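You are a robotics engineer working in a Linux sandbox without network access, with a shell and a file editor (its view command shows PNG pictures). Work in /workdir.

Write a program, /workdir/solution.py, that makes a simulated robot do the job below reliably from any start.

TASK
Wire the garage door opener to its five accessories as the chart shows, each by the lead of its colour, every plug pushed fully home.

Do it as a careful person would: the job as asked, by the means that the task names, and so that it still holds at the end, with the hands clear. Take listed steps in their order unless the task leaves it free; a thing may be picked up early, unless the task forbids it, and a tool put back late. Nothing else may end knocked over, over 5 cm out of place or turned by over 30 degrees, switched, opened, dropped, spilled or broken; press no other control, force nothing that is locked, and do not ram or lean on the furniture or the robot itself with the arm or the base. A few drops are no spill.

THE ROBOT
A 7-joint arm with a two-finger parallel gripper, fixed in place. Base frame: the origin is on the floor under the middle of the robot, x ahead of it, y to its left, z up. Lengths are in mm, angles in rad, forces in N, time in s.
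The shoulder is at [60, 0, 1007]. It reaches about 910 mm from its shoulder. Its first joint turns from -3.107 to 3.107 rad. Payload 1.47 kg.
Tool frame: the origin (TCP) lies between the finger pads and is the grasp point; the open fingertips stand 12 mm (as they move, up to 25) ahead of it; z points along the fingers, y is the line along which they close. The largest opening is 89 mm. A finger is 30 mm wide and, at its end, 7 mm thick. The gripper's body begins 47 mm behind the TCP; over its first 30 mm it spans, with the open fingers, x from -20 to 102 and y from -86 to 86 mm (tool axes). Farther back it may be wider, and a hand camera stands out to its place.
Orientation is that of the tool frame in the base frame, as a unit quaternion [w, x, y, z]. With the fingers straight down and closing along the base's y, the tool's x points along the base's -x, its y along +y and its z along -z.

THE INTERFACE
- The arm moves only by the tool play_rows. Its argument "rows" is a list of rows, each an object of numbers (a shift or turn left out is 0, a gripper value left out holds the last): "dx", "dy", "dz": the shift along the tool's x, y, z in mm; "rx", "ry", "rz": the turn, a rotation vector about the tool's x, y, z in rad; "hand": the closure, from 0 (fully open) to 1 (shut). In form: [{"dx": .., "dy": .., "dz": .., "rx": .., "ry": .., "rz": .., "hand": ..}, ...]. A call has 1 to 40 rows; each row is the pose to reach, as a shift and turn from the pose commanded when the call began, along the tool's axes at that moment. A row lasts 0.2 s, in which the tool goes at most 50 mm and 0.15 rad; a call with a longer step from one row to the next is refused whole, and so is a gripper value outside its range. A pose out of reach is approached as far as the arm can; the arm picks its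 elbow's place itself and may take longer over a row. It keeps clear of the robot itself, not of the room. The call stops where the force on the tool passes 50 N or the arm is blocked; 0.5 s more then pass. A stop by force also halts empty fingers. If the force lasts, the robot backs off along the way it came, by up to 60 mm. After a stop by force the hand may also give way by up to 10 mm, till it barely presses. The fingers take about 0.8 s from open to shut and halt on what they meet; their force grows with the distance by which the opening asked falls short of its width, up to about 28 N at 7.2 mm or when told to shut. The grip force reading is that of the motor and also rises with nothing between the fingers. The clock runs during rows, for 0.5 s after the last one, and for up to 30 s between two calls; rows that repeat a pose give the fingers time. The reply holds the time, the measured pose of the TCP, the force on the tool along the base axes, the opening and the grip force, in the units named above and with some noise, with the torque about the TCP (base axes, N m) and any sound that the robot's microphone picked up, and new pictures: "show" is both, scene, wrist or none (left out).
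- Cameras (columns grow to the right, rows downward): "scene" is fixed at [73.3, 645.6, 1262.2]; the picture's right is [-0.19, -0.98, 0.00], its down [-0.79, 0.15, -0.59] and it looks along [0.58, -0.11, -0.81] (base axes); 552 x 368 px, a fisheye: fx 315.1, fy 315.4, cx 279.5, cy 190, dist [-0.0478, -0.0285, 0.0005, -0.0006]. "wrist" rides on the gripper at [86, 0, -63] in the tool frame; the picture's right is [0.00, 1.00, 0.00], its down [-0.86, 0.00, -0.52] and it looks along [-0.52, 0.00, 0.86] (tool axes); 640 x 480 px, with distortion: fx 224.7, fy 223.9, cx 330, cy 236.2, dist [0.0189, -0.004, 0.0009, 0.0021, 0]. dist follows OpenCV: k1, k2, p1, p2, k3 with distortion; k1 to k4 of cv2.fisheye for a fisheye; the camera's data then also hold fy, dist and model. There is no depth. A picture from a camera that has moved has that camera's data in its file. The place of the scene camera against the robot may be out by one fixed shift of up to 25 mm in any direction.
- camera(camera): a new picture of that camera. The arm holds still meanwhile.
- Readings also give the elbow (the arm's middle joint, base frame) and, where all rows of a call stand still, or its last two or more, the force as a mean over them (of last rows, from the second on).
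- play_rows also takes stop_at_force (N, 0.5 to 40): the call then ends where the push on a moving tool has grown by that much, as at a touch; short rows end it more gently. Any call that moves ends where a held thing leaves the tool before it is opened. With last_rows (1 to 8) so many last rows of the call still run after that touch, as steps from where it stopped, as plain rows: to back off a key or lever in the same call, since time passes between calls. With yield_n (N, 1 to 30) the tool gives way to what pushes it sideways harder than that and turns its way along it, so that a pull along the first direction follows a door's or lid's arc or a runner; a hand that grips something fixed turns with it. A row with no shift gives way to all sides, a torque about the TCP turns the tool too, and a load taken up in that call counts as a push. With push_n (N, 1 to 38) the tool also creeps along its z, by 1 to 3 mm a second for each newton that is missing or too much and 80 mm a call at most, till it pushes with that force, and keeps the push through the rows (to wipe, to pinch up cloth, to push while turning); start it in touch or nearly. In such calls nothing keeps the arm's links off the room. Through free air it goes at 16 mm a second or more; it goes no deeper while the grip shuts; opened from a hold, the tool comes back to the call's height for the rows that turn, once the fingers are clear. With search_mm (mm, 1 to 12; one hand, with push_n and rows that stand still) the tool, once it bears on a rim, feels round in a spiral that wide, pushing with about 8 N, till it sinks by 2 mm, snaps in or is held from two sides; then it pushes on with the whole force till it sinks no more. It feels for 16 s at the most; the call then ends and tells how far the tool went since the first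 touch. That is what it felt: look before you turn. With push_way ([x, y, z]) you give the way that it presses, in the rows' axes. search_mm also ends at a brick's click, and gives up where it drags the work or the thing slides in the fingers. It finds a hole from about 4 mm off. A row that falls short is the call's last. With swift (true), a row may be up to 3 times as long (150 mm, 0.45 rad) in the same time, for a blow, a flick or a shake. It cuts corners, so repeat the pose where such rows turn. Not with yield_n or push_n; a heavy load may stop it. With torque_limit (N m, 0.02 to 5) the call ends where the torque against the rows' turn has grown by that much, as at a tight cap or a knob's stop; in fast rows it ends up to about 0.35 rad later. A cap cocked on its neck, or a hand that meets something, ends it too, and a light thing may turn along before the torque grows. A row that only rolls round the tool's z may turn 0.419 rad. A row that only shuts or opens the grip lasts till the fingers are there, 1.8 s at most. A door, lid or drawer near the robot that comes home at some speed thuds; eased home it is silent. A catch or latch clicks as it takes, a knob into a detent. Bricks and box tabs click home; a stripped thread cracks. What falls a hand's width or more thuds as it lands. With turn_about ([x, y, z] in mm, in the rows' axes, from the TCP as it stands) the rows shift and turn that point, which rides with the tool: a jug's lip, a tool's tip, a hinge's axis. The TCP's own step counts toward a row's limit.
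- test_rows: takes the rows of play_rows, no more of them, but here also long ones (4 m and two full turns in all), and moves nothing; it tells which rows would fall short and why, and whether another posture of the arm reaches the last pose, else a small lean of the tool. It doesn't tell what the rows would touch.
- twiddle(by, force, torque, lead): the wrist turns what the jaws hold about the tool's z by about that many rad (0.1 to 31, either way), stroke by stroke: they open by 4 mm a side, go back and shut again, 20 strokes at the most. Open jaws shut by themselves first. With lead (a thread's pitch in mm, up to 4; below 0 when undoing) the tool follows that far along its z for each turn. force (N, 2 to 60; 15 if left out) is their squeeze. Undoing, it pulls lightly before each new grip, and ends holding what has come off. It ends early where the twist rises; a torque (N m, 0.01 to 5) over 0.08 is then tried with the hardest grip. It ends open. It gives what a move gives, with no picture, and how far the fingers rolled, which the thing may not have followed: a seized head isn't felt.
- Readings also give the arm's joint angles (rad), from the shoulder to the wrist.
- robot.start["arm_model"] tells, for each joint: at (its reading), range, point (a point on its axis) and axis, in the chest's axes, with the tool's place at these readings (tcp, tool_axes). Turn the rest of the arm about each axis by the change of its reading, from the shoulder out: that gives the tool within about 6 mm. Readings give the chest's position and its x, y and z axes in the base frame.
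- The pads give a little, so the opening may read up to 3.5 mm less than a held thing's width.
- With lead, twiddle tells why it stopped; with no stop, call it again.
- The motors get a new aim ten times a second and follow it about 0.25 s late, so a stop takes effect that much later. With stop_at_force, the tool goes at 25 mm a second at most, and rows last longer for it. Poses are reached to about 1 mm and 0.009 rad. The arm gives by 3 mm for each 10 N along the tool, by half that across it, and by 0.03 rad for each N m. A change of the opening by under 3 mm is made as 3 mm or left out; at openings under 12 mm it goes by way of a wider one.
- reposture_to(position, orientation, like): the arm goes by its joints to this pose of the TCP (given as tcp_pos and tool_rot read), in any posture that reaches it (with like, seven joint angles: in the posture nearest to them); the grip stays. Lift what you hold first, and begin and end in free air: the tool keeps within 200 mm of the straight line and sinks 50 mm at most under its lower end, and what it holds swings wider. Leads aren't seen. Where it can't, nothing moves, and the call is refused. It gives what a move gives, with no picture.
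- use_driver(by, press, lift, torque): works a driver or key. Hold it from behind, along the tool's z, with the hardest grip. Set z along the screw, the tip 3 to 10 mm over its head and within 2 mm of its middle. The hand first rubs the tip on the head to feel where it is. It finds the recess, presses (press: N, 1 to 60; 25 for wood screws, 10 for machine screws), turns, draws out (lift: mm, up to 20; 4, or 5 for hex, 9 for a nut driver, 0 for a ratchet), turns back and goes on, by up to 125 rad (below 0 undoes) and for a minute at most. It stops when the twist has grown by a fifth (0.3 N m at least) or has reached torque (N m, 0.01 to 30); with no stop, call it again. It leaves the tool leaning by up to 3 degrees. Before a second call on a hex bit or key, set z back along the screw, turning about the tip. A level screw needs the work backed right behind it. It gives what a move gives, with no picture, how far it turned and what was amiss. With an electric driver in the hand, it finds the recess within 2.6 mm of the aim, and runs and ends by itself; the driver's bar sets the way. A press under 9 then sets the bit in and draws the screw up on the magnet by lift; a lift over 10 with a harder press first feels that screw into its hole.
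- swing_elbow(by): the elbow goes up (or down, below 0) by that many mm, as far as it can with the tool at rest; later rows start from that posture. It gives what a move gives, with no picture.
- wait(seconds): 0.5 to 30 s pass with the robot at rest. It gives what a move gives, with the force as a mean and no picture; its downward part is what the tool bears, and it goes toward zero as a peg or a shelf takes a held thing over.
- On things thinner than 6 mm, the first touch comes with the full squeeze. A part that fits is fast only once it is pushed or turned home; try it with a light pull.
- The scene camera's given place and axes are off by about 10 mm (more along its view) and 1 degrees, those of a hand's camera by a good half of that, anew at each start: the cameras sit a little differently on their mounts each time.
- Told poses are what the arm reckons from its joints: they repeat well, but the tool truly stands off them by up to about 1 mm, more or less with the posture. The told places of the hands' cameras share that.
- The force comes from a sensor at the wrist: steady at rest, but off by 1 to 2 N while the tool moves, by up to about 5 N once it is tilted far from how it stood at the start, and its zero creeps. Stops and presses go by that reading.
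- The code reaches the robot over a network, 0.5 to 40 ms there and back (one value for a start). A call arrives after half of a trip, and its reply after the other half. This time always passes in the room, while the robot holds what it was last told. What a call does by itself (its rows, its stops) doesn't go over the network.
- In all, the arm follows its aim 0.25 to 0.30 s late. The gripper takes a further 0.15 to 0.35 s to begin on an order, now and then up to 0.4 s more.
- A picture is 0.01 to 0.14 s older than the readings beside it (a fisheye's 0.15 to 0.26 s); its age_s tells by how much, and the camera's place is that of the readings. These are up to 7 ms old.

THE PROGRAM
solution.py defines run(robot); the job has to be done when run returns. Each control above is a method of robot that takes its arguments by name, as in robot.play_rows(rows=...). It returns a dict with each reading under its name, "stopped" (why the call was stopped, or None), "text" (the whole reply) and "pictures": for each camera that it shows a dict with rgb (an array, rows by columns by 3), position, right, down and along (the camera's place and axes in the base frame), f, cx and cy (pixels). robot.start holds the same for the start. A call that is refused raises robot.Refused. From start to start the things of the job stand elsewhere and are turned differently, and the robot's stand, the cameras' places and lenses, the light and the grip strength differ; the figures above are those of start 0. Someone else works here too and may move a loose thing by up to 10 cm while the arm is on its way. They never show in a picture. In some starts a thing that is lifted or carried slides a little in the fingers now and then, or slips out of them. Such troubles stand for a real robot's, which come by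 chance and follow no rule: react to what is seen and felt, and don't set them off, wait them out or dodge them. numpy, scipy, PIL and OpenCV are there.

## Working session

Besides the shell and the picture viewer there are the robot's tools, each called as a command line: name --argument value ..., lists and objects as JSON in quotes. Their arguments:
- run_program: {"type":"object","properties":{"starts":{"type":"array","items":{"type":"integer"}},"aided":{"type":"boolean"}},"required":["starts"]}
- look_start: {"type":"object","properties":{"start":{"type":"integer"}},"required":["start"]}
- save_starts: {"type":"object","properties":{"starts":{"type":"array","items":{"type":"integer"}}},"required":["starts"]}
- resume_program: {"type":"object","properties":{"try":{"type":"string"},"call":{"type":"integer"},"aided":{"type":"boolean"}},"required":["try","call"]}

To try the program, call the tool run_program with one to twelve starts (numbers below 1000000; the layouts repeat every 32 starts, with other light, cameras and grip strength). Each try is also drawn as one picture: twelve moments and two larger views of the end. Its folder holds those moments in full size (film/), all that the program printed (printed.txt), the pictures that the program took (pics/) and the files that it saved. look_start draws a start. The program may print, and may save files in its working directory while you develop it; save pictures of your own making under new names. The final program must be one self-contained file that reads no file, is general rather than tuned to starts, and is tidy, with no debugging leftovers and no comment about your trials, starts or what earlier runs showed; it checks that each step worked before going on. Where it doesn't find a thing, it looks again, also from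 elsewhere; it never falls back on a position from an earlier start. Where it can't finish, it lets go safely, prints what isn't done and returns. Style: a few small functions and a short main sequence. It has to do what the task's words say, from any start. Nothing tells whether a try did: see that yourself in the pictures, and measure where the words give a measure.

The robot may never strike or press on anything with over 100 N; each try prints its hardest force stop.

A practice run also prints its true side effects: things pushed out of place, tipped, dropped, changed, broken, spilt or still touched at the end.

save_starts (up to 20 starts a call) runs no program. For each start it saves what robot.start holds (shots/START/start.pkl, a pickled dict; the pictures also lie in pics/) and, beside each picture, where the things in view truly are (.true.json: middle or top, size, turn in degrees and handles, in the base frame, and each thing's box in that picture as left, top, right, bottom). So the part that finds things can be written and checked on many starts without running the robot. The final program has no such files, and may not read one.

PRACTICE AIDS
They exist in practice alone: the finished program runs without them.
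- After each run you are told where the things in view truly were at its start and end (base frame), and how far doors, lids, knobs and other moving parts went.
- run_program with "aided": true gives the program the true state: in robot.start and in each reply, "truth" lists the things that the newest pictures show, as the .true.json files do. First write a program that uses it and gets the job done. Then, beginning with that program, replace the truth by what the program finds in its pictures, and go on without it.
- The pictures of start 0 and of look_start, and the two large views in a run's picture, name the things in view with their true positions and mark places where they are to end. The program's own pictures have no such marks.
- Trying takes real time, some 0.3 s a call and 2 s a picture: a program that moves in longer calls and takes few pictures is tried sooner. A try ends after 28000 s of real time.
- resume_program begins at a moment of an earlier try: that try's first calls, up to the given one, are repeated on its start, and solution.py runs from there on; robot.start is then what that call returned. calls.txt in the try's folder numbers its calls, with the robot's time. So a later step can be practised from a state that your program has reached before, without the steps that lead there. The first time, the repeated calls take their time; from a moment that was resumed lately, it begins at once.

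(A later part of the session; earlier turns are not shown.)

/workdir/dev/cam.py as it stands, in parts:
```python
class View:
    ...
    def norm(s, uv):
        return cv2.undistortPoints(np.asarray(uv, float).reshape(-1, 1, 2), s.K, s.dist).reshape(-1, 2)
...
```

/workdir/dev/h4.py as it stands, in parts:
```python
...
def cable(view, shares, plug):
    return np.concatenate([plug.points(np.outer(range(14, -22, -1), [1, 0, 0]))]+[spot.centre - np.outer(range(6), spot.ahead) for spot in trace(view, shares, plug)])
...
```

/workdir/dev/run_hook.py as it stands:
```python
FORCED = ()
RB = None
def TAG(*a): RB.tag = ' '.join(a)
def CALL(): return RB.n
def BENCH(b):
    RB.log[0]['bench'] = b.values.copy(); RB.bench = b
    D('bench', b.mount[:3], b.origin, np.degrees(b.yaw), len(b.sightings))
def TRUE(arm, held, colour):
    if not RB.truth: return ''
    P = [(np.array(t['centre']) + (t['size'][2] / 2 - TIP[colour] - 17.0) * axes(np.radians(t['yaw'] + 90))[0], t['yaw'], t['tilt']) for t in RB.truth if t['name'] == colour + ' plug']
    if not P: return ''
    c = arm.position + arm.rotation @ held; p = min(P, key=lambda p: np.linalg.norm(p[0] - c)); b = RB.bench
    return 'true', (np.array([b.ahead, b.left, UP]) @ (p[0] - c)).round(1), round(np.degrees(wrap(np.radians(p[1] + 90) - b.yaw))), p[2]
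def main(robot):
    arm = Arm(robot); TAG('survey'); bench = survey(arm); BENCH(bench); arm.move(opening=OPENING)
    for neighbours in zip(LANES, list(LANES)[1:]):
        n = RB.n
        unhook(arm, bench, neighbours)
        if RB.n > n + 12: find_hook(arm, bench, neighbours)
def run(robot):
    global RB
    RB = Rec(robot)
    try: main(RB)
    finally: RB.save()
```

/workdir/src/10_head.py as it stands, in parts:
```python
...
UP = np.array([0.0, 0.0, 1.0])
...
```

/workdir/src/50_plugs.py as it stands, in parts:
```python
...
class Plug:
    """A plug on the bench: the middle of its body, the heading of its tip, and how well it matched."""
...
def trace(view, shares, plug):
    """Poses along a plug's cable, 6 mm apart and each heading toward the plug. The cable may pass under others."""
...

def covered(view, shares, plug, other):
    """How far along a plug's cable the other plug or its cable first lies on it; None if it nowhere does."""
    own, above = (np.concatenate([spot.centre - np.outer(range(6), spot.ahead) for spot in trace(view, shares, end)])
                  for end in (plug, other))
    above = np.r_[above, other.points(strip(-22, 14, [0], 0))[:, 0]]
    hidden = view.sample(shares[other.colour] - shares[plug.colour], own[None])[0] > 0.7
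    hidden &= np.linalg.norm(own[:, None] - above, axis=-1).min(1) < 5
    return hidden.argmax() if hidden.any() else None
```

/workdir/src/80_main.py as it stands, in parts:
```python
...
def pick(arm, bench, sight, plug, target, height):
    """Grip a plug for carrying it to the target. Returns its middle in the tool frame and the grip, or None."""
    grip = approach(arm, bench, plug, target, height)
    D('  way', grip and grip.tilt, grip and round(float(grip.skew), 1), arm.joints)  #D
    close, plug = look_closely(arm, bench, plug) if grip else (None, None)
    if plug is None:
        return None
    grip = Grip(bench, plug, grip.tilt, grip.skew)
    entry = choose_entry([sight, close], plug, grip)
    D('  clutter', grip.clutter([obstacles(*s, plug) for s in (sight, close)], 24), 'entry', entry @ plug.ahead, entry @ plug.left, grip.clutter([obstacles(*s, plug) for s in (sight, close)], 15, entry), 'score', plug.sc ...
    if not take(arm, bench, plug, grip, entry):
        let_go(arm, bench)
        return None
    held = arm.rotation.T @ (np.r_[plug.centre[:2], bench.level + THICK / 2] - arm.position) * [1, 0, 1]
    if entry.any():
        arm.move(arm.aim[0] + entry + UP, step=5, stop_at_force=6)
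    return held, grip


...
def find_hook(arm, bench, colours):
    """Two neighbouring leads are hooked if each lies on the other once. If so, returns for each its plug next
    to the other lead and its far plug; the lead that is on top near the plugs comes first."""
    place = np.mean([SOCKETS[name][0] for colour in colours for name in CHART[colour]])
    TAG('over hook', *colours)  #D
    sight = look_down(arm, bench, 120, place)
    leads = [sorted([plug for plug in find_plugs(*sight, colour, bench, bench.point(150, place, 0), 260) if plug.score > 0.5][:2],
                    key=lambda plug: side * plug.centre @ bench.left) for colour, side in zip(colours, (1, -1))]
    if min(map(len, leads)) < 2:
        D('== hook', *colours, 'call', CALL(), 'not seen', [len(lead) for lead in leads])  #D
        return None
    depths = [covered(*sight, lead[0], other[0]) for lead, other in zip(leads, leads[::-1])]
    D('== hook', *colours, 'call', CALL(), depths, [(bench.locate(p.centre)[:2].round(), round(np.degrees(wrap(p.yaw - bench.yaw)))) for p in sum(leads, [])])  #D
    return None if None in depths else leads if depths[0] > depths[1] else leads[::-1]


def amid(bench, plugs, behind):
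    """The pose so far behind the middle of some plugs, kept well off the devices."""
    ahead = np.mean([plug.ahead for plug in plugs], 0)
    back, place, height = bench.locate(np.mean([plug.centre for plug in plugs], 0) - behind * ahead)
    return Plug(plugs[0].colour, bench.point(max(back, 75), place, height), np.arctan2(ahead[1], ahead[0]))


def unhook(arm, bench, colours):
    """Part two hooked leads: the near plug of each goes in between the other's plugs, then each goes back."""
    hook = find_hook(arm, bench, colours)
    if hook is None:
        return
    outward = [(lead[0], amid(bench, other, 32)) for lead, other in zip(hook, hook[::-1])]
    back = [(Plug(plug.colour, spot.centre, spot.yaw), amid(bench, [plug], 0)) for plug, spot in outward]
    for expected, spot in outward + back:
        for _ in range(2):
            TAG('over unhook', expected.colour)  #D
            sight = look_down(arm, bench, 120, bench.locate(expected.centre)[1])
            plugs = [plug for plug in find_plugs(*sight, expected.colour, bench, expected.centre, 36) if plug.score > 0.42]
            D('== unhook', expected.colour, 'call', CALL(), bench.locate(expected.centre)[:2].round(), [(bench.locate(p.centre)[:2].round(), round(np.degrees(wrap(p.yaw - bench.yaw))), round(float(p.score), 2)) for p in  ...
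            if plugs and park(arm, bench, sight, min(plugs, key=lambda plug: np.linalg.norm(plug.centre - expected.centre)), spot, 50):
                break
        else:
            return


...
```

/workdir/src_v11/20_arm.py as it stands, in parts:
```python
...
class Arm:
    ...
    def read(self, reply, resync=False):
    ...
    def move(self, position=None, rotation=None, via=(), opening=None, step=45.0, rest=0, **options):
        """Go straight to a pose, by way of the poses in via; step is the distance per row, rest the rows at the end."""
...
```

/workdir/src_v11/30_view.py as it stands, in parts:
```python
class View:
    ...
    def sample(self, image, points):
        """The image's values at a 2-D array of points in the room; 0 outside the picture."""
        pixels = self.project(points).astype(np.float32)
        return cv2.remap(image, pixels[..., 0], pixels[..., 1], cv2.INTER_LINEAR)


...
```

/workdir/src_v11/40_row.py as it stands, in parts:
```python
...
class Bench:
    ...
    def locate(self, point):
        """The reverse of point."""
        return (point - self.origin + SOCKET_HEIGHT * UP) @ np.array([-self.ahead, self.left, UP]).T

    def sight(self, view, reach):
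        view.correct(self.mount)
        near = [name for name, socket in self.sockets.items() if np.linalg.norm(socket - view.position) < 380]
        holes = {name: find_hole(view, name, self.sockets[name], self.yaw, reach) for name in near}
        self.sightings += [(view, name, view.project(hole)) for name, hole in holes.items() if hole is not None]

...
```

```bash
cd /workdir; python3 - <<'E'
def sub(f,a,b,n=1):
    s=open(f).read(); assert s.count(a)>=1,(f,a); open(f,'w').write(s.replace(a,b,n))
s=open('src/50_plugs.py').read()
s=s[:s.index('def covered')]+'''def centre_line(view, shares, plug):
    """Points 1 mm apart, from the front of a plug's body along its cable."""
    body = plug.centre + np.outer(range(14, -22, -1), plug.ahead)
    return np.concatenate([body] + [spot.centre - np.outer(range(6), spot.ahead) for spot in trace(view, shares, plug)])


def covered(view, own, other):
    """How far along one centre line the picture first shows the other's colour; None if it nowhere does.

    Thin cables blur with the bench, so both colours are taken from the cables themselves, near by.
    """
    apart = np.linalg.norm(own[:, None] - other, axis=-1)
    tints = [view.sample(view.rgb, line[None])[0] for line in (own, other)]
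    weights = [np.exp(-np.linalg.norm(own[:, None] - line, axis=-1) / 8) * (apart.min(axis) > 5) + 1e-12
               for line, axis in ((own, 1), (other, 0))]
    mine, theirs = (weight @ tint / weight.sum(1, keepdims=True) for weight, tint in zip(weights, tints))
    hidden = (apart.min(1) < 3) & (((tints[0] - mine) * (theirs - mine)).sum(1) > 0.6 * ((theirs - mine) ** 2).sum(1))
    return int(hidden.argmax()) if hidden.any() else None
'''
open('src/50_plugs.py','w').write(s)
f='src/80_main.py'
sub(f,"    depths = [covered(*sight, lead[0], other[0]) for lead, other in zip(leads, leads[::-1])]\n","    lines = [centre_line(*sight, lead[0]) for lead in leads]\n    depths = covered(sight[0], *lines), covered(sight[0], *lines[::-1])\n")
s=open(f).read()
a=s.index('def amid('); b=s.index('def unhook(')
s=s[:a]+'''def between(bench, plugs):
    """A spot between a lead's two plugs: ahead of them where there is room, else behind them."""
    middle, ahead = np.mean([(plug.centre, plug.ahead) for plug in plugs], 0)
    centre = middle + 50 * ahead * (1 if bench.locate(middle)[0] > 115 else -1)
    return centre, np.arctan2(ahead[1], ahead[0])


'''+s[b:]
s=s.replace('''    outward = [(lead[0], amid(bench, other, 32)) for lead, other in zip(hook, hook[::-1])]
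    back = [(Plug(plug.colour, spot.centre, spot.yaw), amid(bench, [plug], 0)) for plug, spot in outward]
    for expected, spot in outward + back:
''','''    outward = [(lead[0], Plug(lead[0].colour, *between(bench, other))) for lead, other in zip(hook, hook[::-1])]
    for expected, spot in outward + [move[::-1] for move in outward]:
        spot = Plug(spot.colour, spot.centre - max(0, 65 - bench.locate(spot.centre)[0]) * bench.ahead, spot.yaw)
''')
s=s.replace('''    if entry.any():
        arm.move(arm.aim[0] + entry + UP, step=5, stop_at_force=6)
''','''    if entry.any() and abs(entry @ plug.left) < 1:  # back out from under the cable that the fingers have pushed along
        arm.move(arm.aim[0] + entry + UP, step=5, stop_at_force=6)
''')
open(f,'w').write(s)
E
bash dev/mk.sh dev/run_hook.py
```

```text
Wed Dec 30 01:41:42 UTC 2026
```

run_program --starts '[82,83,84,85,86,87,88,89,90,91,92,93]' --aided true

```text
start 82: the program ran to its end; ended at 49 s after 25 calls; force stops 0; side effects: none; picture: runs/014_start82/film.png
truly, at the start (base frame, mm): yellow lead middle [4.0, 611.0, 743.0]; yellow plug middle [112.0, 614.0, 747.0], turned -75.0 degrees; yellow plug middle [98.0, 664.0, 747.0], turned -75.0 degrees; blue lead middle [259.0, 345.0, 743.0]; blue plug middle [307.0, 441.0, 747.0], turned -36.0 degrees; blue plug middle [344.0, 408.0, 747.0], turned -41.0 degrees; white lead middle [140.0, 389.0, 743.0]; white plug middle [219.0, 464.0, 747.0], turned -36.0 degrees; white plug middle [173.0, 490.0, 747.0], turned -27.0 degrees; red lead middle [333.0, 234.0, 743.0]; red plug middle [343.0, 340.0, 747.0], turned -19.0 degrees; red plug middle [392.0, 321.0, 747.0], turned -20.0 degrees; green lead middle [422.0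, 195.0, 744.0]; green plug middle [479.0, 286.0, 747.0], turned -45.0 degrees; green plug middle [515.0, 248.0, 747.0], turned -47.0 degrees
truly, at the end (base frame, mm): yellow lead middle [4.0, 611.0, 743.0]; yellow plug middle [112.0, 614.0, 747.0], turned -75.0 degrees; yellow plug middle [98.0, 664.0, 747.0], turned -75.0 degrees; blue lead middle [259.0, 345.0, 743.0]; blue plug middle [307.0, 441.0, 747.0], turned -36.0 degrees; blue plug middle [344.0, 408.0, 747.0], turned -41.0 degrees; white lead middle [140.0, 389.0, 743.0]; white plug middle [219.0, 464.0, 747.0], turned -36.0 degrees; white plug middle [173.0, 490.0, 747.0], turned -27.0 degrees; red lead middle [333.0, 234.0, 743.0]; red plug middle [343.0, 340.0, 747.0], turned -19.0 degrees; red plug middle [392.0, 321.0, 747.0], turned -20.0 degrees; green lead middle [422.0, 195.0, 744.0]; green plug middle [479.0, 286.0, 747.0], turned -45.0 degrees; green plug middle [515.0, 248.0, 747.0], turned -47.0 degrees

start 83: the program ran to its end; ended at 54 s after 27 calls; force stops 0; side effects: none; picture: runs/014_start83/film.png
truly, at the start (base frame, mm): yellow lead middle [48.0, 539.0, 743.0]; yellow plug middle [128.0, 612.0, 747.0], turned -31.0 degrees; yellow plug middle [84.0, 640.0, 747.0], turned -33.0 degrees; blue lead middle [298.0, 360.0, 743.0]; blue plug middle [352.0, 453.0, 747.0], turned -44.0 degrees; blue plug middle [389.0, 417.0, 747.0], turned -44.0 degrees; white lead middle [126.0, 491.0, 744.0]; white plug middle [233.0, 514.0, 747.0], turned -61.0 degrees; white plug middle [206.0, 560.0, 747.0], turned -65.0 degrees; red lead middle [271.0, 274.0, 744.0]; red plug middle [331.0, 362.0, 747.0], turned -48.0 degrees; red plug middle [365.0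, 323.0, 747.0], turned -49.0 degrees; green lead middle [494.0, 188.0, 743.0]; green plug middle [580.0, 252.0, 747.0], turned -67.0 degrees; green plug middle [600.0, 205.0, 747.0], turned -67.0 degrees
truly, at the end (base frame, mm): yellow lead middle [48.0, 539.0, 743.0]; yellow plug middle [128.0, 612.0, 747.0], turned -31.0 degrees; blue lead middle [298.0, 360.0, 743.0]; blue plug middle [352.0, 453.0, 747.0], turned -44.0 degrees; blue plug middle [389.0, 417.0, 747.0], turned -44.0 degrees; white lead middle [126.0, 491.0, 744.0]; white plug middle [233.0, 514.0, 747.0], turned -61.0 degrees; white plug middle [206.0, 560.0, 747.0], turned -65.0 degrees; red lead middle [271.0, 274.0, 744.0]; red plug middle [331.0, 362.0, 747.0], turned -48.0 degrees; red plug middle [365.0, 323.0, 747.0], turned -49.0 degrees; green lead middle [494.0, 188.0, 743.0]; green plug middle [580.0, 252.0, 747.0], turned -67.0 degrees; green plug middle [600.0, 205.0, 747.0], turned -67.0 degrees

start 84: the program ran to its end; ended at 30 s after 19 calls; force stops 0; side effects: none; picture: runs/014_start84/film.png
truly, at the start (base frame, mm): yellow lead middle [359.0, 453.0, 743.0]; yellow plug middle [465.0, 469.0, 747.0], turned -68.0 degrees; yellow plug middle [446.0, 517.0, 747.0], turned -68.0 degrees; blue lead middle [387.0, 269.0, 744.0]; blue plug middle [490.0, 314.0, 747.0], turned -81.0 degrees; blue plug middle [499.0, 263.0, 747.0], turned -81.0 degrees; white lead middle [305.0, 371.0, 743.0]; white plug middle [405.0, 329.0, 747.0], turned -99.0 degrees; white plug middle [412.0, 380.0, 748.0], turned -99.0 degrees; red lead middle [370.0, 188.0, 743.0]; red plug middle [476.0, 191.0, 747.0], turned -102.0 degrees; red plug middle [464.0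, 140.0, 747.0], turned -103.0 degrees; green lead middle [332.0, 51.0, 743.0]; green plug middle [432.0, 13.0, 747.0], turned -125.0 degrees; green plug middle [402.0, -30.0, 747.0], turned -125.0 degrees
truly, at the end (base frame, mm): yellow lead middle [359.0, 453.0, 743.0]; yellow plug middle [465.0, 469.0, 747.0], turned -68.0 degrees; yellow plug middle [446.0, 517.0, 747.0], turned -68.0 degrees; blue lead middle [387.0, 269.0, 744.0]; blue plug middle [490.0, 314.0, 747.0], turned -81.0 degrees; blue plug middle [499.0, 263.0, 747.0], turned -81.0 degrees; white lead middle [305.0, 371.0, 743.0]; white plug middle [405.0, 329.0, 747.0], turned -99.0 degrees; white plug middle [412.0, 380.0, 748.0], turned -99.0 degrees; red lead middle [370.0, 188.0, 743.0]; red plug middle [476.0, 191.0, 747.0], turned -102.0 degrees; red plug middle [464.0, 140.0, 747.0], turned -103.0 degrees; green lead middle [332.0, 51.0, 743.0]; green plug middle [432.0, 13.0, 747.0], turned -125.0 degrees; green plug middle [402.0, -30.0, 747.0], turned -125.0 degrees

start 85: the program ran to its end; ended at 53 s after 27 calls; force stops 0; side effects: none; picture: runs/014_start85/film.png
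truly, at the start (base frame, mm): yellow lead middle [16.0, 560.0, 743.0]; yellow plug middle [106.0, 619.0, 747.0], turned -43.0 degrees; yellow plug middle [68.0, 654.0, 747.0], turned -43.0 degrees; blue lead middle [250.0, 314.0, 743.0]; blue plug middle [287.0, 415.0, 747.0], turned -34.0 degrees; blue plug middle [330.0, 386.0, 747.0], turned -34.0 degrees; white lead middle [135.0, 499.0, 743.0]; white plug middle [241.0, 514.0, 747.0], turned -68.0 degrees; white plug middle [222.0, 562.0, 747.0], turned -68.0 degrees; red lead middle [398.0, 264.0, 743.0]; red plug middle [401.0, 369.0, 747.0], turned -16.0 degrees; red plug middle [451.0, 355.0, 747.0], turned -15.0 degrees; green lead middle [457.0, 194.0, 744.0]; green plug middle [472.0, 303.0, 748.0], turned -20.0 degrees; green plug middle [521.0, 280.0, 747.0], turned -24.0 degrees
truly, at the end (base frame, mm): yellow lead middle [16.0, 560.0, 743.0]; blue lead middle [250.0, 314.0, 743.0]; blue plug middle [287.0, 415.0, 747.0], turned -34.0 degrees; blue plug middle [330.0, 386.0, 747.0], turned -34.0 degrees; white lead middle [135.0, 499.0, 743.0]; white plug middle [241.0, 514.0, 747.0], turned -68.0 degrees; white plug middle [222.0, 562.0, 747.0], turned -68.0 degrees; red lead middle [398.0, 264.0, 743.0]; red plug middle [401.0, 369.0, 747.0], turned -16.0 degrees; red plug middle [451.0, 355.0, 747.0], turned -15.0 degrees; green lead middle [457.0, 194.0, 744.0]; green plug middle [472.0, 303.0, 748.0], turned -20.0 degrees; green plug middle [521.0, 280.0, 747.0], turned -24.0 degrees

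start 86: the program ran to its end; ended at 38 s after 23 calls; force stops 0; side effects: none; picture: runs/014_start86/film.png
truly, at the start (base frame, mm): yellow lead middle [-1.0, 619.0, 743.0]; yellow plug middle [106.0, 605.0, 747.0], turned -84.0 degrees; yellow plug middle [100.0, 657.0, 747.0], turned -84.0 degrees; blue lead middle [188.0, 428.0, 744.0]; blue plug middle [287.0, 469.0, 747.0], turned -82.0 degrees; blue plug middle [295.0, 417.0, 747.0], turned -82.0 degrees; white lead middle [129.0, 477.0, 743.0]; white plug middle [202.0, 555.0, 747.0], turned -29.0 degrees; white plug middle [156.0, 580.0, 747.0], turned -29.0 degrees; red lead middle [335.0, 207.0, 743.0]; red plug middle [402.0, 288.0, 747.0], turned -54.0 degrees; red plug middle [433.0, 246.0, 747.0], turned -54.0 degrees; green lead middle [424.0, 118.0, 743.0]; green plug middle [507.0, 187.0, 747.0], turned -64.0 degrees; green plug middle [530.0, 140.0, 747.0], turned -64.0 degrees
truly, at the end (base frame, mm): yellow lead middle [-1.0, 619.0, 743.0]; yellow plug middle [106.0, 605.0, 747.0], turned -84.0 degrees; yellow plug middle [100.0, 657.0, 747.0], turned -84.0 degrees; blue lead middle [188.0, 428.0, 744.0]; blue plug middle [287.0, 469.0, 747.0], turned -82.0 degrees; blue plug middle [295.0, 417.0, 747.0], turned -82.0 degrees; white lead middle [129.0, 477.0, 743.0]; white plug middle [202.0, 555.0, 747.0], turned -29.0 degrees; white plug middle [156.0, 580.0, 747.0], turned -29.0 degrees; red lead middle [335.0, 207.0, 743.0]; red plug middle [402.0, 288.0, 747.0], turned -54.0 degrees; red plug middle [433.0, 246.0, 747.0], turned -54.0 degrees; green lead middle [424.0, 118.0, 743.0]; green plug middle [507.0, 187.0, 747.0], turned -64.0 degrees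; green plug middle [530.0, 140.0, 747.0], turned -64.0 degrees

start 87: the program ran to its end; ended at 45 s after 25 calls; force stops 0; side effects: none; picture: runs/014_start87/film.png
truly, at the start (base frame, mm): yellow lead middle [97.0, 497.0, 744.0]; yellow plug middle [180.0, 572.0, 747.0], turned -25.0 degrees; yellow plug middle [133.0, 595.0, 747.0], turned -25.0 degrees; blue lead middle [225.0, 319.0, 743.0]; blue plug middle [307.0, 388.0, 747.0], turned -64.0 degrees; blue plug middle [330.0, 341.0, 747.0], turned -64.0 degrees; white lead middle [81.0, 392.0, 743.0]; white plug middle [184.0, 423.0, 747.0], turned -59.0 degrees; white plug middle [157.0, 467.0, 747.0], turned -59.0 degrees; red lead middle [347.0, 171.0, 743.0]; red plug middle [350.0, 277.0, 747.0], turned -16.0 degrees; red plug middle [400.0, 262.0, 747.0], turned -16.0 degrees; green lead middle [410.0, 46.0, 742.0]; green plug middle [430.0, 152.0, 747.0], turned -25.0 degrees; green plug middle [477.0, 130.0, 747.0], turned -25.0 degrees
truly, at the end (base frame, mm): yellow lead middle [97.0, 497.0, 744.0]; yellow plug middle [180.0, 572.0, 747.0], turned -25.0 degrees; yellow plug middle [133.0, 595.0, 747.0], turned -25.0 degrees; blue lead middle [225.0, 319.0, 743.0]; blue plug middle [307.0, 388.0, 747.0], turned -64.0 degrees; blue plug middle [330.0, 341.0, 747.0], turned -64.0 degrees; white lead middle [81.0, 392.0, 743.0]; white plug middle [184.0, 423.0, 747.0], turned -59.0 degrees; white plug middle [157.0, 467.0, 747.0], turned -59.0 degrees; red lead middle [347.0, 171.0, 743.0]; red plug middle [350.0, 277.0, 747.0], turned -16.0 degrees; red plug middle [400.0, 262.0, 747.0], turned -16.0 degrees; green lead middle [410.0, 46.0, 742.0];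 green plug middle [430.0, 152.0, 747.0], turned -25.0 degrees; green plug middle [477.0, 130.0, 747.0], turned -25.0 degrees

start 88: the program ran to its end; ended at 41 s after 25 calls; force stops 0; side effects: none; picture: runs/014_start88/film.png
truly, at the start (base frame, mm): yellow lead middle [-1.0, 585.0, 743.0]; yellow plug middle [99.0, 625.0, 747.0], turned -54.0 degrees; yellow plug middle [68.0, 667.0, 747.0], turned -54.0 degrees; blue lead middle [197.0, 415.0, 743.0]; blue plug middle [222.0, 519.0, 747.0], turned -27.0 degrees; blue plug middle [268.0, 495.0, 747.0], turned -28.0 degrees; white lead middle [103.0, 546.0, 743.0]; white plug middle [203.0, 573.0, 747.0], turned -67.0 degrees; white plug middle [183.0, 621.0, 747.0], turned -67.0 degrees; red lead middle [309.0, 329.0, 743.0]; red plug middle [385.0, 403.0, 747.0], turned -60.0 degrees; red plug middle [411.0, 358.0, 747.0], turned -60.0 degrees; green lead middle [392.0, 158.0, 743.0]; green plug middle [410.0, 264.0, 747.0], turned -24.0 degrees; green plug middle [458.0, 243.0, 747.0], turned -24.0 degrees
truly, at the end (base frame, mm): yellow lead middle [-1.0, 585.0, 743.0]; yellow plug middle [99.0, 625.0, 747.0], turned -54.0 degrees; yellow plug middle [68.0, 667.0, 747.0], turned -54.0 degrees; blue lead middle [197.0, 415.0, 743.0]; blue plug middle [222.0, 519.0, 747.0], turned -27.0 degrees; blue plug middle [268.0, 495.0, 747.0], turned -28.0 degrees; white lead middle [103.0, 546.0, 743.0]; white plug middle [203.0, 573.0, 747.0], turned -67.0 degrees; white plug middle [183.0, 621.0, 747.0], turned -67.0 degrees; red lead middle [309.0, 329.0, 743.0]; red plug middle [385.0, 403.0, 747.0], turned -60.0 degrees; red plug middle [411.0, 358.0, 747.0],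 turned -60.0 degrees; green lead middle [392.0, 158.0, 743.0]; green plug middle [410.0, 264.0, 747.0], turned -24.0 degrees; green plug middle [458.0, 243.0, 747.0], turned -24.0 degrees

start 89: the program ran to its end; ended at 55 s after 27 calls; force stops 0; side effects: none; picture: runs/014_start89/film.png
truly, at the start (base frame, mm): yellow lead middle [-22.0, 655.0, 743.0]; yellow plug middle [86.0, 649.0, 747.0], turned -79.0 degrees; yellow plug middle [76.0, 700.0, 747.0], turned -79.0 degrees; blue lead middle [195.0, 430.0, 743.0]; blue plug middle [291.0, 477.0, 747.0], turned -78.0 degrees; blue plug middle [302.0, 426.0, 747.0], turned -78.0 degrees; white lead middle [126.0, 535.0, 743.0]; white plug middle [232.0, 550.0, 747.0], turned -68.0 degrees; white plug middle [213.0, 598.0, 747.0], turned -68.0 degrees; red lead middle [317.0, 355.0, 743.0]; red plug middle [387.0, 434.0, 747.0], turned -56.0 degrees; red plug middle [416.0, 391.0, 747.0], turned -56.0 degrees; green lead middle [438.0, 238.0, 743.0]; green plug middle [444.0, 345.0, 747.0], turned -17.0 degrees; green plug middle [493.0, 330.0, 747.0], turned -17.0 degrees
truly, at the end (base frame, mm): blue lead middle [195.0, 430.0, 743.0]; blue plug middle [291.0, 477.0, 747.0], turned -78.0 degrees; blue plug middle [302.0, 426.0, 747.0], turned -78.0 degrees; white lead middle [126.0, 535.0, 743.0]; white plug middle [232.0, 550.0, 747.0], turned -68.0 degrees; white plug middle [213.0, 598.0, 747.0], turned -68.0 degrees; red lead middle [317.0, 355.0, 743.0]; red plug middle [387.0, 434.0, 747.0], turned -56.0 degrees; red plug middle [416.0, 391.0, 747.0], turned -56.0 degrees; green lead middle [438.0, 238.0, 743.0]; green plug middle [444.0, 345.0, 747.0],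 turned -17.0 degrees; green plug middle [493.0, 330.0, 747.0], turned -17.0 degrees

start 90: the program ran to its end; ended at 222 s after 106 calls; force stops 0; side effects: none; picture: runs/014_start90/film.png
truly, at the start (base frame, mm): yellow lead middle [47.0, 520.0, 744.0]; yellow plug middle [155.0, 540.0, 748.0], turned -66.0 degrees; yellow plug middle [128.0, 589.0, 747.0], turned -64.0 degrees; blue lead middle [293.0, 268.0, 743.0]; blue plug middle [323.0, 370.0, 747.0], turned -30.0 degrees; blue plug middle [368.0, 344.0, 747.0], turned -31.0 degrees; white lead middle [159.0, 507.0, 743.0]; white plug middle [262.0, 538.0, 747.0], turned -59.0 degrees; white plug middle [235.0, 583.0, 747.0], turned -59.0 degrees; red lead middle [421.0, 250.0, 744.0]; red plug middle [465.0, 345.0, 747.0], turned -38.0 degrees; red plug middle [506.0, 314.0, 747.0], turned -38.0 degrees; green lead middle [444.0, 223.0, 744.0]; green plug middle [542.0, 277.0, 748.0], turned -75.0 degrees; green plug middle [547.0, 225.0, 747.0], turned -72.0 degrees
truly, at the end (base frame, mm): yellow lead middle [47.0, 520.0, 744.0]; yellow plug middle [155.0, 540.0, 748.0], turned -66.0 degrees; yellow plug middle [128.0, 589.0, 747.0], turned -64.0 degrees; blue lead middle [292.0, 268.0, 743.0]; blue plug middle [323.0, 370.0, 747.0], turned -30.0 degrees; blue plug middle [368.0, 344.0, 747.0], turned -31.0 degrees; white lead middle [159.0, 507.0, 743.0]; white plug middle [262.0, 538.0, 747.0], turned -59.0 degrees; white plug middle [235.0, 583.0, 747.0], turned -59.0 degrees; red lead middle [411.0, 252.0, 745.0]; red plug middle [464.0, 344.0, 747.0], turned -46.0 degrees; red plug middle [500.0, 307.0, 748.0], turned -39.0 degrees; green lead middle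 [445.0, 208.0, 743.0]; green plug middle [536.0, 271.0, 747.0], turned -71.0 degrees; green plug middle [547.0, 225.0, 747.0], turned -67.0 degrees

start 91: the program ran to its end; ended at 45 s after 23 calls; force stops 0; side effects: none; picture: runs/014_start91/film.png
truly, at the start (base frame, mm): yellow lead middle [333.0, 360.0, 743.0]; yellow plug middle [440.0, 369.0, 747.0], turned -71.0 degrees; yellow plug middle [424.0, 418.0, 747.0], turned -71.0 degrees; blue lead middle [392.0, 251.0, 743.0]; blue plug middle [497.0, 229.0, 747.0], turned -116.0 degrees; blue plug middle [474.0, 182.0, 747.0], turned -116.0 degrees; white lead middle [407.0, 313.0, 746.0]; white plug middle [511.0, 275.0, 747.0], turned -101.0 degrees; white plug middle [520.0, 326.0, 747.0], turned -101.0 degrees; red lead middle [432.0, 44.0, 743.0]; red plug middle [534.0, 18.0, 747.0], turned -118.0 degrees; red plug middle [509.0, -28.0, 747.0], turned -119.0 degrees; green lead middle [290.0, -87.0, 741.0]; green plug middle [396.0, -102.0, 747.0], turned -112.0 degrees; green plug middle [377.0, -150.0, 747.0], turned -112.0 degrees
truly, at the end (base frame, mm): yellow lead middle [333.0, 360.0, 743.0]; yellow plug middle [440.0, 369.0, 747.0], turned -71.0 degrees; yellow plug middle [424.0, 418.0, 747.0], turned -71.0 degrees; blue lead middle [392.0, 251.0, 743.0]; blue plug middle [497.0, 229.0, 747.0], turned -116.0 degrees; blue plug middle [474.0, 182.0, 747.0], turned -116.0 degrees; white lead middle [407.0, 313.0, 746.0]; white plug middle [511.0, 275.0, 747.0], turned -101.0 degrees; white plug middle [520.0, 326.0, 747.0], turned -101.0 degrees; red lead middle [432.0, 44.0, 743.0]; red plug middle [534.0, 18.0, 747.0], turned -118.0 degrees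; red plug middle [509.0, -28.0, 747.0], turned -119.0 degrees; green lead middle [290.0, -87.0, 741.0]; green plug middle [396.0, -102.0, 747.0], turned -112.0 degrees; green plug middle [377.0, -150.0, 747.0], turned -112.0 degrees

start 92: the program ran to its end; ended at 178 s after 89 calls; force stops 0; side effects: none; picture: runs/014_start92/film.png
truly, at the start (base frame, mm): yellow lead middle [404.0, 464.0, 744.0]; yellow plug middle [511.0, 478.0, 747.0], turned -68.0 degrees; yellow plug middle [492.0, 527.0, 747.0], turned -69.0 degrees; blue lead middle [353.0, 147.0, 743.0]; blue plug middle [459.0, 166.0, 747.0], turned -94.0 degrees; blue plug middle [455.0, 114.0, 747.0], turned -94.0 degrees; white lead middle [363.0, 425.0, 743.0]; white plug middle [453.0, 366.0, 747.0], turned -109.0 degrees; white plug middle [470.0, 416.0, 748.0], turned -109.0 degrees; red lead middle [378.0, 22.0, 743.0]; red plug middle [483.0, 33.0, 747.0], turned -99.0 degrees; red plug middle [475.0, -19.0, 747.0], turned -99.0 degrees; green lead middle [416.0, -101.0, 743.0]; green plug middle [524.0, -104.0, 747.0], turned -106.0 degrees; green plug middle [509.0, -154.0, 747.0], turned -106.0 degrees
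truly, at the end (base frame, mm): yellow lead middle [402.0, 468.0, 746.0]; yellow plug middle [510.0, 479.0, 748.0], turned -69.0 degrees; blue lead middle [353.0, 147.0, 743.0]; blue plug middle [459.0, 166.0, 747.0], turned -94.0 degrees; blue plug middle [455.0, 114.0, 747.0], turned -94.0 degrees; white lead middle [362.0, 421.0, 743.0]; white plug middle [453.0, 366.0, 747.0], turned -109.0 degrees; white plug middle [471.0, 417.0, 747.0], turned -105.0 degrees; red lead middle [378.0, 22.0, 743.0]; red plug middle [483.0, 33.0, 747.0], turned -99.0 degrees; red plug middle [475.0, -19.0, 747.0], turned -99.0 degrees; green lead middle [416.0, -101.0, 743.0]; green plug middle [524.0, -104.0, 747.0], turned -106.0 degrees; green plug middle [509.0, -154.0, 747.0], turned -106.0 degrees

start 93: the program ran to its end; ended at 52 s after 27 calls; force stops 0; side effects: none; picture: runs/014_start93/film.png
truly, at the start (base frame, mm): yellow lead middle [304.0, 457.0, 742.0]; yellow plug middle [391.0, 393.0, 747.0], turned -112.0 degrees; yellow plug middle [411.0, 441.0, 747.0], turned -112.0 degrees; blue lead middle [387.0, 117.0, 745.0]; blue plug middle [477.0, 115.0, 747.0], turned -77.0 degrees; blue plug middle [489.0, 64.0, 747.0], turned -77.0 degrees; white lead middle [369.0, 307.0, 743.0]; white plug middle [477.0, 307.0, 747.0], turned -76.0 degrees; white plug middle [464.0, 357.0, 747.0], turned -76.0 degrees; red lead middle [310.0, 44.0, 742.0]; red plug middle [413.0, 67.0, 747.0], turned -92.0 degrees; red plug middle [411.0, 15.0, 747.0], turned -92.0 degrees; green lead middle [416.0, -144.0, 743.0]; green plug middle [516.0, -185.0, 747.0], turned -126.0 degrees; green plug middle [485.0, -227.0, 747.0], turned -126.0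 degrees
truly, at the end (base frame, mm): yellow lead middle [304.0, 457.0, 742.0]; yellow plug middle [391.0, 393.0, 747.0], turned -112.0 degrees; yellow plug middle [411.0, 441.0, 747.0], turned -112.0 degrees; blue lead middle [387.0, 117.0, 745.0]; blue plug middle [477.0, 115.0, 747.0], turned -77.0 degrees; blue plug middle [489.0, 64.0, 747.0], turned -77.0 degrees; white lead middle [369.0, 307.0, 743.0]; white plug middle [477.0, 307.0, 747.0], turned -76.0 degrees; white plug middle [464.0, 357.0, 747.0], turned -76.0 degrees; red lead middle [310.0, 44.0, 742.0]; red plug middle [413.0, 67.0, 747.0], turned -92.0 degrees; red plug middle [411.0, 15.0, 747.0], turned -92.0 degrees; green lead middle [416.0, -144.0, 743.0]; green plug middle [516.0, -185.0, 747.0], turned -126.0 degrees; green plug middle [485.0, -227.0, 747.0], turned -126.0 degrees
```

```bash
cd /workdir && wc -l src/*.py && cat src/10_head.py src/20_arm.py src/30_view.py
```

```text
   70 src/10_head.py
  149 src/20_arm.py
   47 src/30_view.py
   88 src/40_row.py
   30 src/45_survey.py
  124 src/50_plugs.py
  180 src/60_grasp.py
  152 src/70_insert.py
  238 src/80_main.py
 1078 total
"""Wire the garage door opener to its five accessories, using the hand camera and the force sensor."""
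import itertools

import cv2
import numpy as np
from scipy.optimize import least_squares, minimize
from scipy.spatial.transform import Rotation

UP = np.array([0.0, 0.0, 1.0])

# The equipment, in mm. Sockets lie in one row; their places count leftward from port 3.
BENCH_HEIGHT = 740.0  # a first guess for the search; it is measured afterwards
SOCKET_HEIGHT = 50.0
SOCKETS = {  # name: place, width and height of the opening
    "port 1": (90, 4.5, 4.5), "port 2": (45, 13, 9), "port 3": (0, 13, 9),
    "port 4": (-45, 6.5, 6.5), "port 5": (-90, 4.5, 4.5),
    "beam sender": (300, 4.5, 4.5), "wall control": (200, 13, 9), "entry keypad": (-190, 13, 9),
    "backup battery": (-287, 6.5, 6.5), "beam receiver": (-378, 4.5, 4.5),
}
CHART = {
    "yellow": ("port 1", "beam sender"), "blue": ("port 2", "entry keypad"),
    "white": ("port 3", "wall control"), "red": ("port 4", "backup battery"),
    "green": ("port 5", "beam receiver"),
}
LANES = {  # the places between which a lead's second plug waits, so that no other cable comes to hang over it
    "yellow": (225, 260), "white": (90, 160), "blue": (-8, 8), "red": (-245, -80), "green": (-343, -323),
}
ORDER = [  # a socket that comes up again has its lead's lane checked once more
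    "beam receiver", "backup battery", "wall control", "port 2", "beam receiver", "port 4",
    "wall control", "entry keypad", "beam sender", "port 3", "port 1", "port 5",
]
HOME, LOOSE = "home", "not pushed home"  # the states of a plug in a socket
COLOURS = {name: colour for colour, names in CHART.items() for name in names}
TIP = {"yellow": 12.0, "blue": 11.0, "white": 11.0, "red": 8.0, "green": 12.0}
HUES = {  # log(red / green) and log(blue / green), less those of the wood
    "wood": (0.02, 0.0), "yellow": (-0.03, -0.52), "blue": (-0.5, 0.78), "white": (-0.18, 0.3),
    "red": (0.65, 0.3), "green": (-0.65, 0.0),
}
BODY, THICK, SLEEVE = 28.0, 15.0, 10.5  # a plug's body: its length, its width and height; its cable sleeve's width
TILT = 0.26  # the fingers lean toward the plug's tip, which keeps the hand off the devices
OPENING = 24.0  # narrow, so that no cable gets in beside a plug
GRIP_BACK = 12.0  # from the middle of a plug's body to the TCP
STANDOFF = 42.0  # from a plug's body to the front, where the socket shows beyond the plug
CLEAR = 150.0  # a height for the TCP above all cables and devices
CAMERA = np.array([86.0, 0.0, -63.0])  # in the tool frame
FINGER_EDGE = np.array([-15.0, 0.0, 24.5])  # the fingertips' leading edge, likewise


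def pose_of(reply):
    return np.array(reply["tcp_pos"], float), Rotation.from_quat(np.roll(reply["tool_rot"], -1)).as_matrix()


def axes(yaw):
    """The level directions ahead and to the left for this heading."""
    return np.array([np.cos(yaw), np.sin(yaw), 0.0]), np.array([-np.sin(yaw), np.cos(yaw), 0.0])


def turn(vector):
    return Rotation.from_rotvec(vector).as_matrix()


def attitude(yaw, tilt=0.0):
    """Fingers down and leaning ahead by tilt, camera behind them."""
    ahead, left = axes(yaw)
    return np.column_stack([-ahead, left, -UP]) @ turn([0, -tilt, 0])


def wrap(angle):
    return (angle + np.pi) % (2 * np.pi) - np.pi


class Kinematics:
    """The arm's model, used to pick postures from which a whole sequence of poses can be reached."""

    def __init__(self, start):
        model, chest = start["arm_model"], np.array(start["chest position"])
        self.zero, self.limits = np.array(model["at"]), np.array(model["range"])
        self.points, self.axes = np.array(model["point"]) + chest, np.array(model["axis"])
        self.tcp, self.tool = np.array(model["tcp"]) + chest, np.array(model["tool_axes"]).T

    def forward(self, joints):
        rotation, shift, directions, points = np.eye(3), np.zeros(3), [], []
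        for axis, point, step in zip(self.axes, self.points, turn(self.axes * (joints - self.zero)[:, None])):
            directions.append(rotation @ axis)
            points.append(rotation @ point + shift)
            shift, rotation = shift + rotation @ (point - step @ point), rotation @ step
        tcp = rotation @ self.tcp + shift
        return tcp, rotation @ self.tool, np.c_[np.cross(directions, tcp - points) / 300, directions].T

    def solve(self, position, rotation, joints):
        for _ in range(40):
            tcp, tool, jacobian = self.forward(joints)
            error = np.r_[(position - tcp) / 300, Rotation.from_matrix(rotation @ tool.T).as_rotvec()]
            if np.linalg.norm(error) < 0.003:
                return joints
            step = jacobian.T @ np.linalg.solve(jacobian @ jacobian.T + 1e-3 * np.eye(6), error)
            joints = joints + step * min(1, 0.3 / abs(step).max())
        return None

    def nearer(self, position, radius):
        """The position, drawn in to this distance from the arm's upright axis."""
        outward = (position - self.points[0]) * [1, 1, 0]
        return position - outward * max(0, 1 - radius / np.linalg.norm(outward))

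    def strain(self, joints, poses):
        """How awkward it is to go through the poses from these joints: 0 is ideal, 10 and more impossible."""
        course, here = [joints], self.forward(joints)[:2]
        for pose in poses:
            for between in interpolate(here, pose, 50, 0.2):
                course.append(self.solve(*between, course[-1]))
                if course[-1] is None:
                    return 100.0
            here = pose
        course = np.array(course)
        room = min((course - self.limits[:, 0]).min(), (self.limits[:, 1] - course).min(), course[:, 3].min() - 0.5)
        swing = abs(course[:, 2]).max()
        return 30 * max(0.3 - room, 0) + swing + 10 * (room < 0 or swing > 1.5)

    def posture(self, poses):
        """The least strain for the poses, and the joints at the first pose that give it."""
        position, rotation = poses[0]
        bearing = np.arctan2(*(position - self.points[0])[1::-1])
        wrist = bearing - np.arctan2(-rotation[0, 1], rotation[1, 1]) - np.pi
        options = [(100.0, None)]
        for swing in (0, -0.4, 0.4, -0.7, 0.7, -1.0, 1.0, -1.3, 1.3):
            seed = [bearing + swing, 0.35 + 0.3 * swing ** 2, -swing, 2.0, 0.8 * swing, 0.6, wrist - 0.5 * swing]
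            for flipped in (0, 1):
                joints = self.solve(position, rotation, seed + flipped * np.array([0, 0.3, 0, -0.5, np.pi, -1.2, np.pi]))
                if joints is not None:
                    options.append((self.strain(wrap(joints), poses[1:]) + 0.5 * flipped, wrap(joints)))
        return min(options, key=lambda option: option[0])


def interpolate(begin, end, step, angle):
    """Evenly spaced poses after begin, up to end."""
    shift, spin = end[0] - begin[0], Rotation.from_matrix(begin[1].T @ end[1]).as_rotvec()
    count = int(max(1, np.ceil(np.linalg.norm(shift) / step), np.ceil(np.linalg.norm(spin) / angle)))
    return [(begin[0] + shift * i / count, begin[1] @ turn(spin * i / count)) for i in range(1, count + 1)]


def raised(pose, height):
    return np.r_[pose[0][:2], max(pose[0][2], height)], pose[1]


class Arm:
    """Moves in the base frame. Keeps the last reply, the measured pose and the commanded one (aim)."""

    def __init__(self, robot):
        self.robot, self.kinematics, self.sounds = robot, Kinematics(robot.start), []
        self.read(robot.start, resync=True)

    def read(self, reply, resync=False):
        self.reply, (self.position, self.rotation) = reply, pose_of(reply)
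        self.force = np.array(reply.get("mean force", reply["contact_force"]), float)
        self.joints, self.width = np.array(reply["joint angles"]), reply["gripper_width"]
        self.stopped = reply["stopped"] is not None or "out of reach" in reply["text"]
        self.sounds += [sound for sound in ("snap", "pop") if sound in str(reply.get("heard"))]
        if resync or self.stopped:
            self.aim = self.position, self.rotation

    def move(self, position=None, rotation=None, via=(), opening=None, step=45.0, rest=0, **options):
        """Go straight to a pose, by way of the poses in via; step is the distance per row, rest the rows at the end."""
        goal = self.aim[0] if position is None else position, self.aim[1] if rotation is None else rotation
        corners = [self.aim, *via, goal]
        poses = [pose for pair in zip(corners, corners[1:]) for pose in interpolate(*pair, step, 0.13)] + [goal] * rest
        hand = {} if opening is None else {"hand": float(1 - opening / 88.0)}
        while poses:
            batch, poses, (origin, frame) = poses[:40], poses[40:], self.aim
            rows = [np.r_[frame.T @ (p - origin), Rotation.from_matrix(frame.T @ r).as_rotvec()] for p, r in batch]
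            rows = [dict(zip(("dx", "dy", "dz", "rx", "ry", "rz"), row.tolist()), **hand) for row in rows]
            self.aim = batch[-1]
            self.read(self.robot.play_rows(rows=rows, **options))
            if self.stopped:
                return False
        return True

    def settle(self, position, rotation):
        """Go to a pose in free air, and take out what error remains."""
        self.move(position, rotation, step=15, rest=1)
        for _ in range(2):
            error, twist = position - self.position, rotation @ self.rotation.T
            if np.linalg.norm(error) > 0.3 or Rotation.from_matrix(twist).magnitude() > 0.008:
                self.move(self.aim[0] + error, twist @ self.aim[1], rest=1)
                self.aim = self.aim if np.linalg.norm(error) < 1 else (position, rotation)

    def prepare(self, poses, clear):
        """Go to the first pose, in a posture that also reaches the others; clear is a height above all things."""
        position, rotation = poses[0]
        above = raised(poses[0], clear)
        present = self.kinematics.strain(self.joints, [raised(self.aim, clear), above, *poses])
        for radius in (500, 430):
            high = self.kinematics.nearer(raised(above, clear + 110)[0], radius)
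            strain, joints = self.kinematics.posture([(high, rotation), above, *poses])
            if present < min(strain + (0.5 if poses[1:] else 4), 10):
                return self.move(position, rotation, via=[raised(self.aim, clear), above])
            if strain >= 10:
                return False
            self.move(self.kinematics.nearer(np.r_[self.aim[0][:2], high[2]], radius), via=[raised(self.aim, clear)])
            if self.reposture(high, rotation, joints):
                return self.move(position, rotation, via=[above])
            present = np.inf
        return False

    def reposture(self, position, rotation, joints, splits=2):
        """Change to these joints; where the robot finds no way, go there in halves."""
        quaternion = np.roll(Rotation.from_matrix(rotation).as_quat(), 1)
        try:
            self.read(self.robot.reposture_to(position=position.tolist(), orientation=quaternion.tolist(),
                                              like=joints.tolist()), resync=True)
            return not self.stopped
        except self.robot.Refused:
            middle, spot = (self.joints + joints) / 2, (self.position + position) / 2 + 40 * UP
            return bool(splits) and self.reposture(spot, self.kinematics.forward(middle)[1], middle, splits - 1) \
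                and self.reposture(position, rotation, joints, splits - 1)

    def look(self, mount):
        self.move(rest=0, show="wrist")
        return View(self.reply, mount)


class View:
    """A picture of the hand camera, with the pose it was taken from."""

    def __init__(self, reply, mount):
        data = reply["pictures"]["wrist"]
        self.rgb = data["rgb"].astype(np.float32)
        self.grey = np.log(self.rgb.mean(2) + 10)
        self.lens = data["f"], data["fy"], data["cx"], data["cy"], *data["dist"]
        self.tcp, self.tool = pose_of(reply)
        self.told = self.tcp + self.tool @ CAMERA, np.column_stack([data["right"], data["down"], data["along"]])
        self.correct(mount)

    def correct(self, mount):
        """Apply the shift and turn by which the camera really sits off its told place."""
        position, rotation = self.told
        self.position, self.rotation = position + rotation @ mount[:3], rotation @ turn(mount[3:])

    def project(self, points):
        fx, fy, cx, cy, k1, k2, p1, p2, k3 = self.lens
        local = (points - self.position) @ self.rotation
        x, y = (local[..., i] / np.maximum(local[..., 2], 1e-3) for i in (0, 1))
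        r2 = np.minimum(x * x + y * y, 5.0)
        gain = 1 + r2 * (k1 + r2 * (k2 + r2 * k3))
        return np.stack([cx + fx * (x * gain + 2 * p1 * x * y + p2 * (r2 + 2 * x * x)),
                         cy + fy * (y * gain + 2 * p2 * x * y + p1 * (r2 + 2 * y * y))], -1)

    def sample(self, image, points):
        """The image's values at a 2-D array of points in the room; 0 outside the picture."""
        pixels = self.project(points).astype(np.float32)
        return cv2.remap(image, pixels[..., 0], pixels[..., 1], cv2.INTER_LINEAR)


def grid(centre, down, across, height, width, step):
    """Points on a plane around centre, as a 2-D array."""
    rows, columns = (np.arange(-round(size / step / 2), round(size / step / 2) + 1) * step for size in (height, width))
    return centre + rows[:, None, None] * down + columns[:, None] * across


def correlate(image, pattern, floor):
    """Normalised correlation that fades where the image has less contrast than floor."""
    pattern = np.float32((pattern - pattern.mean()) / pattern.std() / pattern.size)
    box = np.full_like(pattern, 1 / pattern.size)
    fit, mean, power = (cv2.matchTemplate(a, b, cv2.TM_CCORR)
                        for a, b in ((image, pattern), (image, box), (image ** 2, box)))
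    return fit / np.sqrt(np.maximum(power - mean ** 2, 0) + floor ** 2)
```

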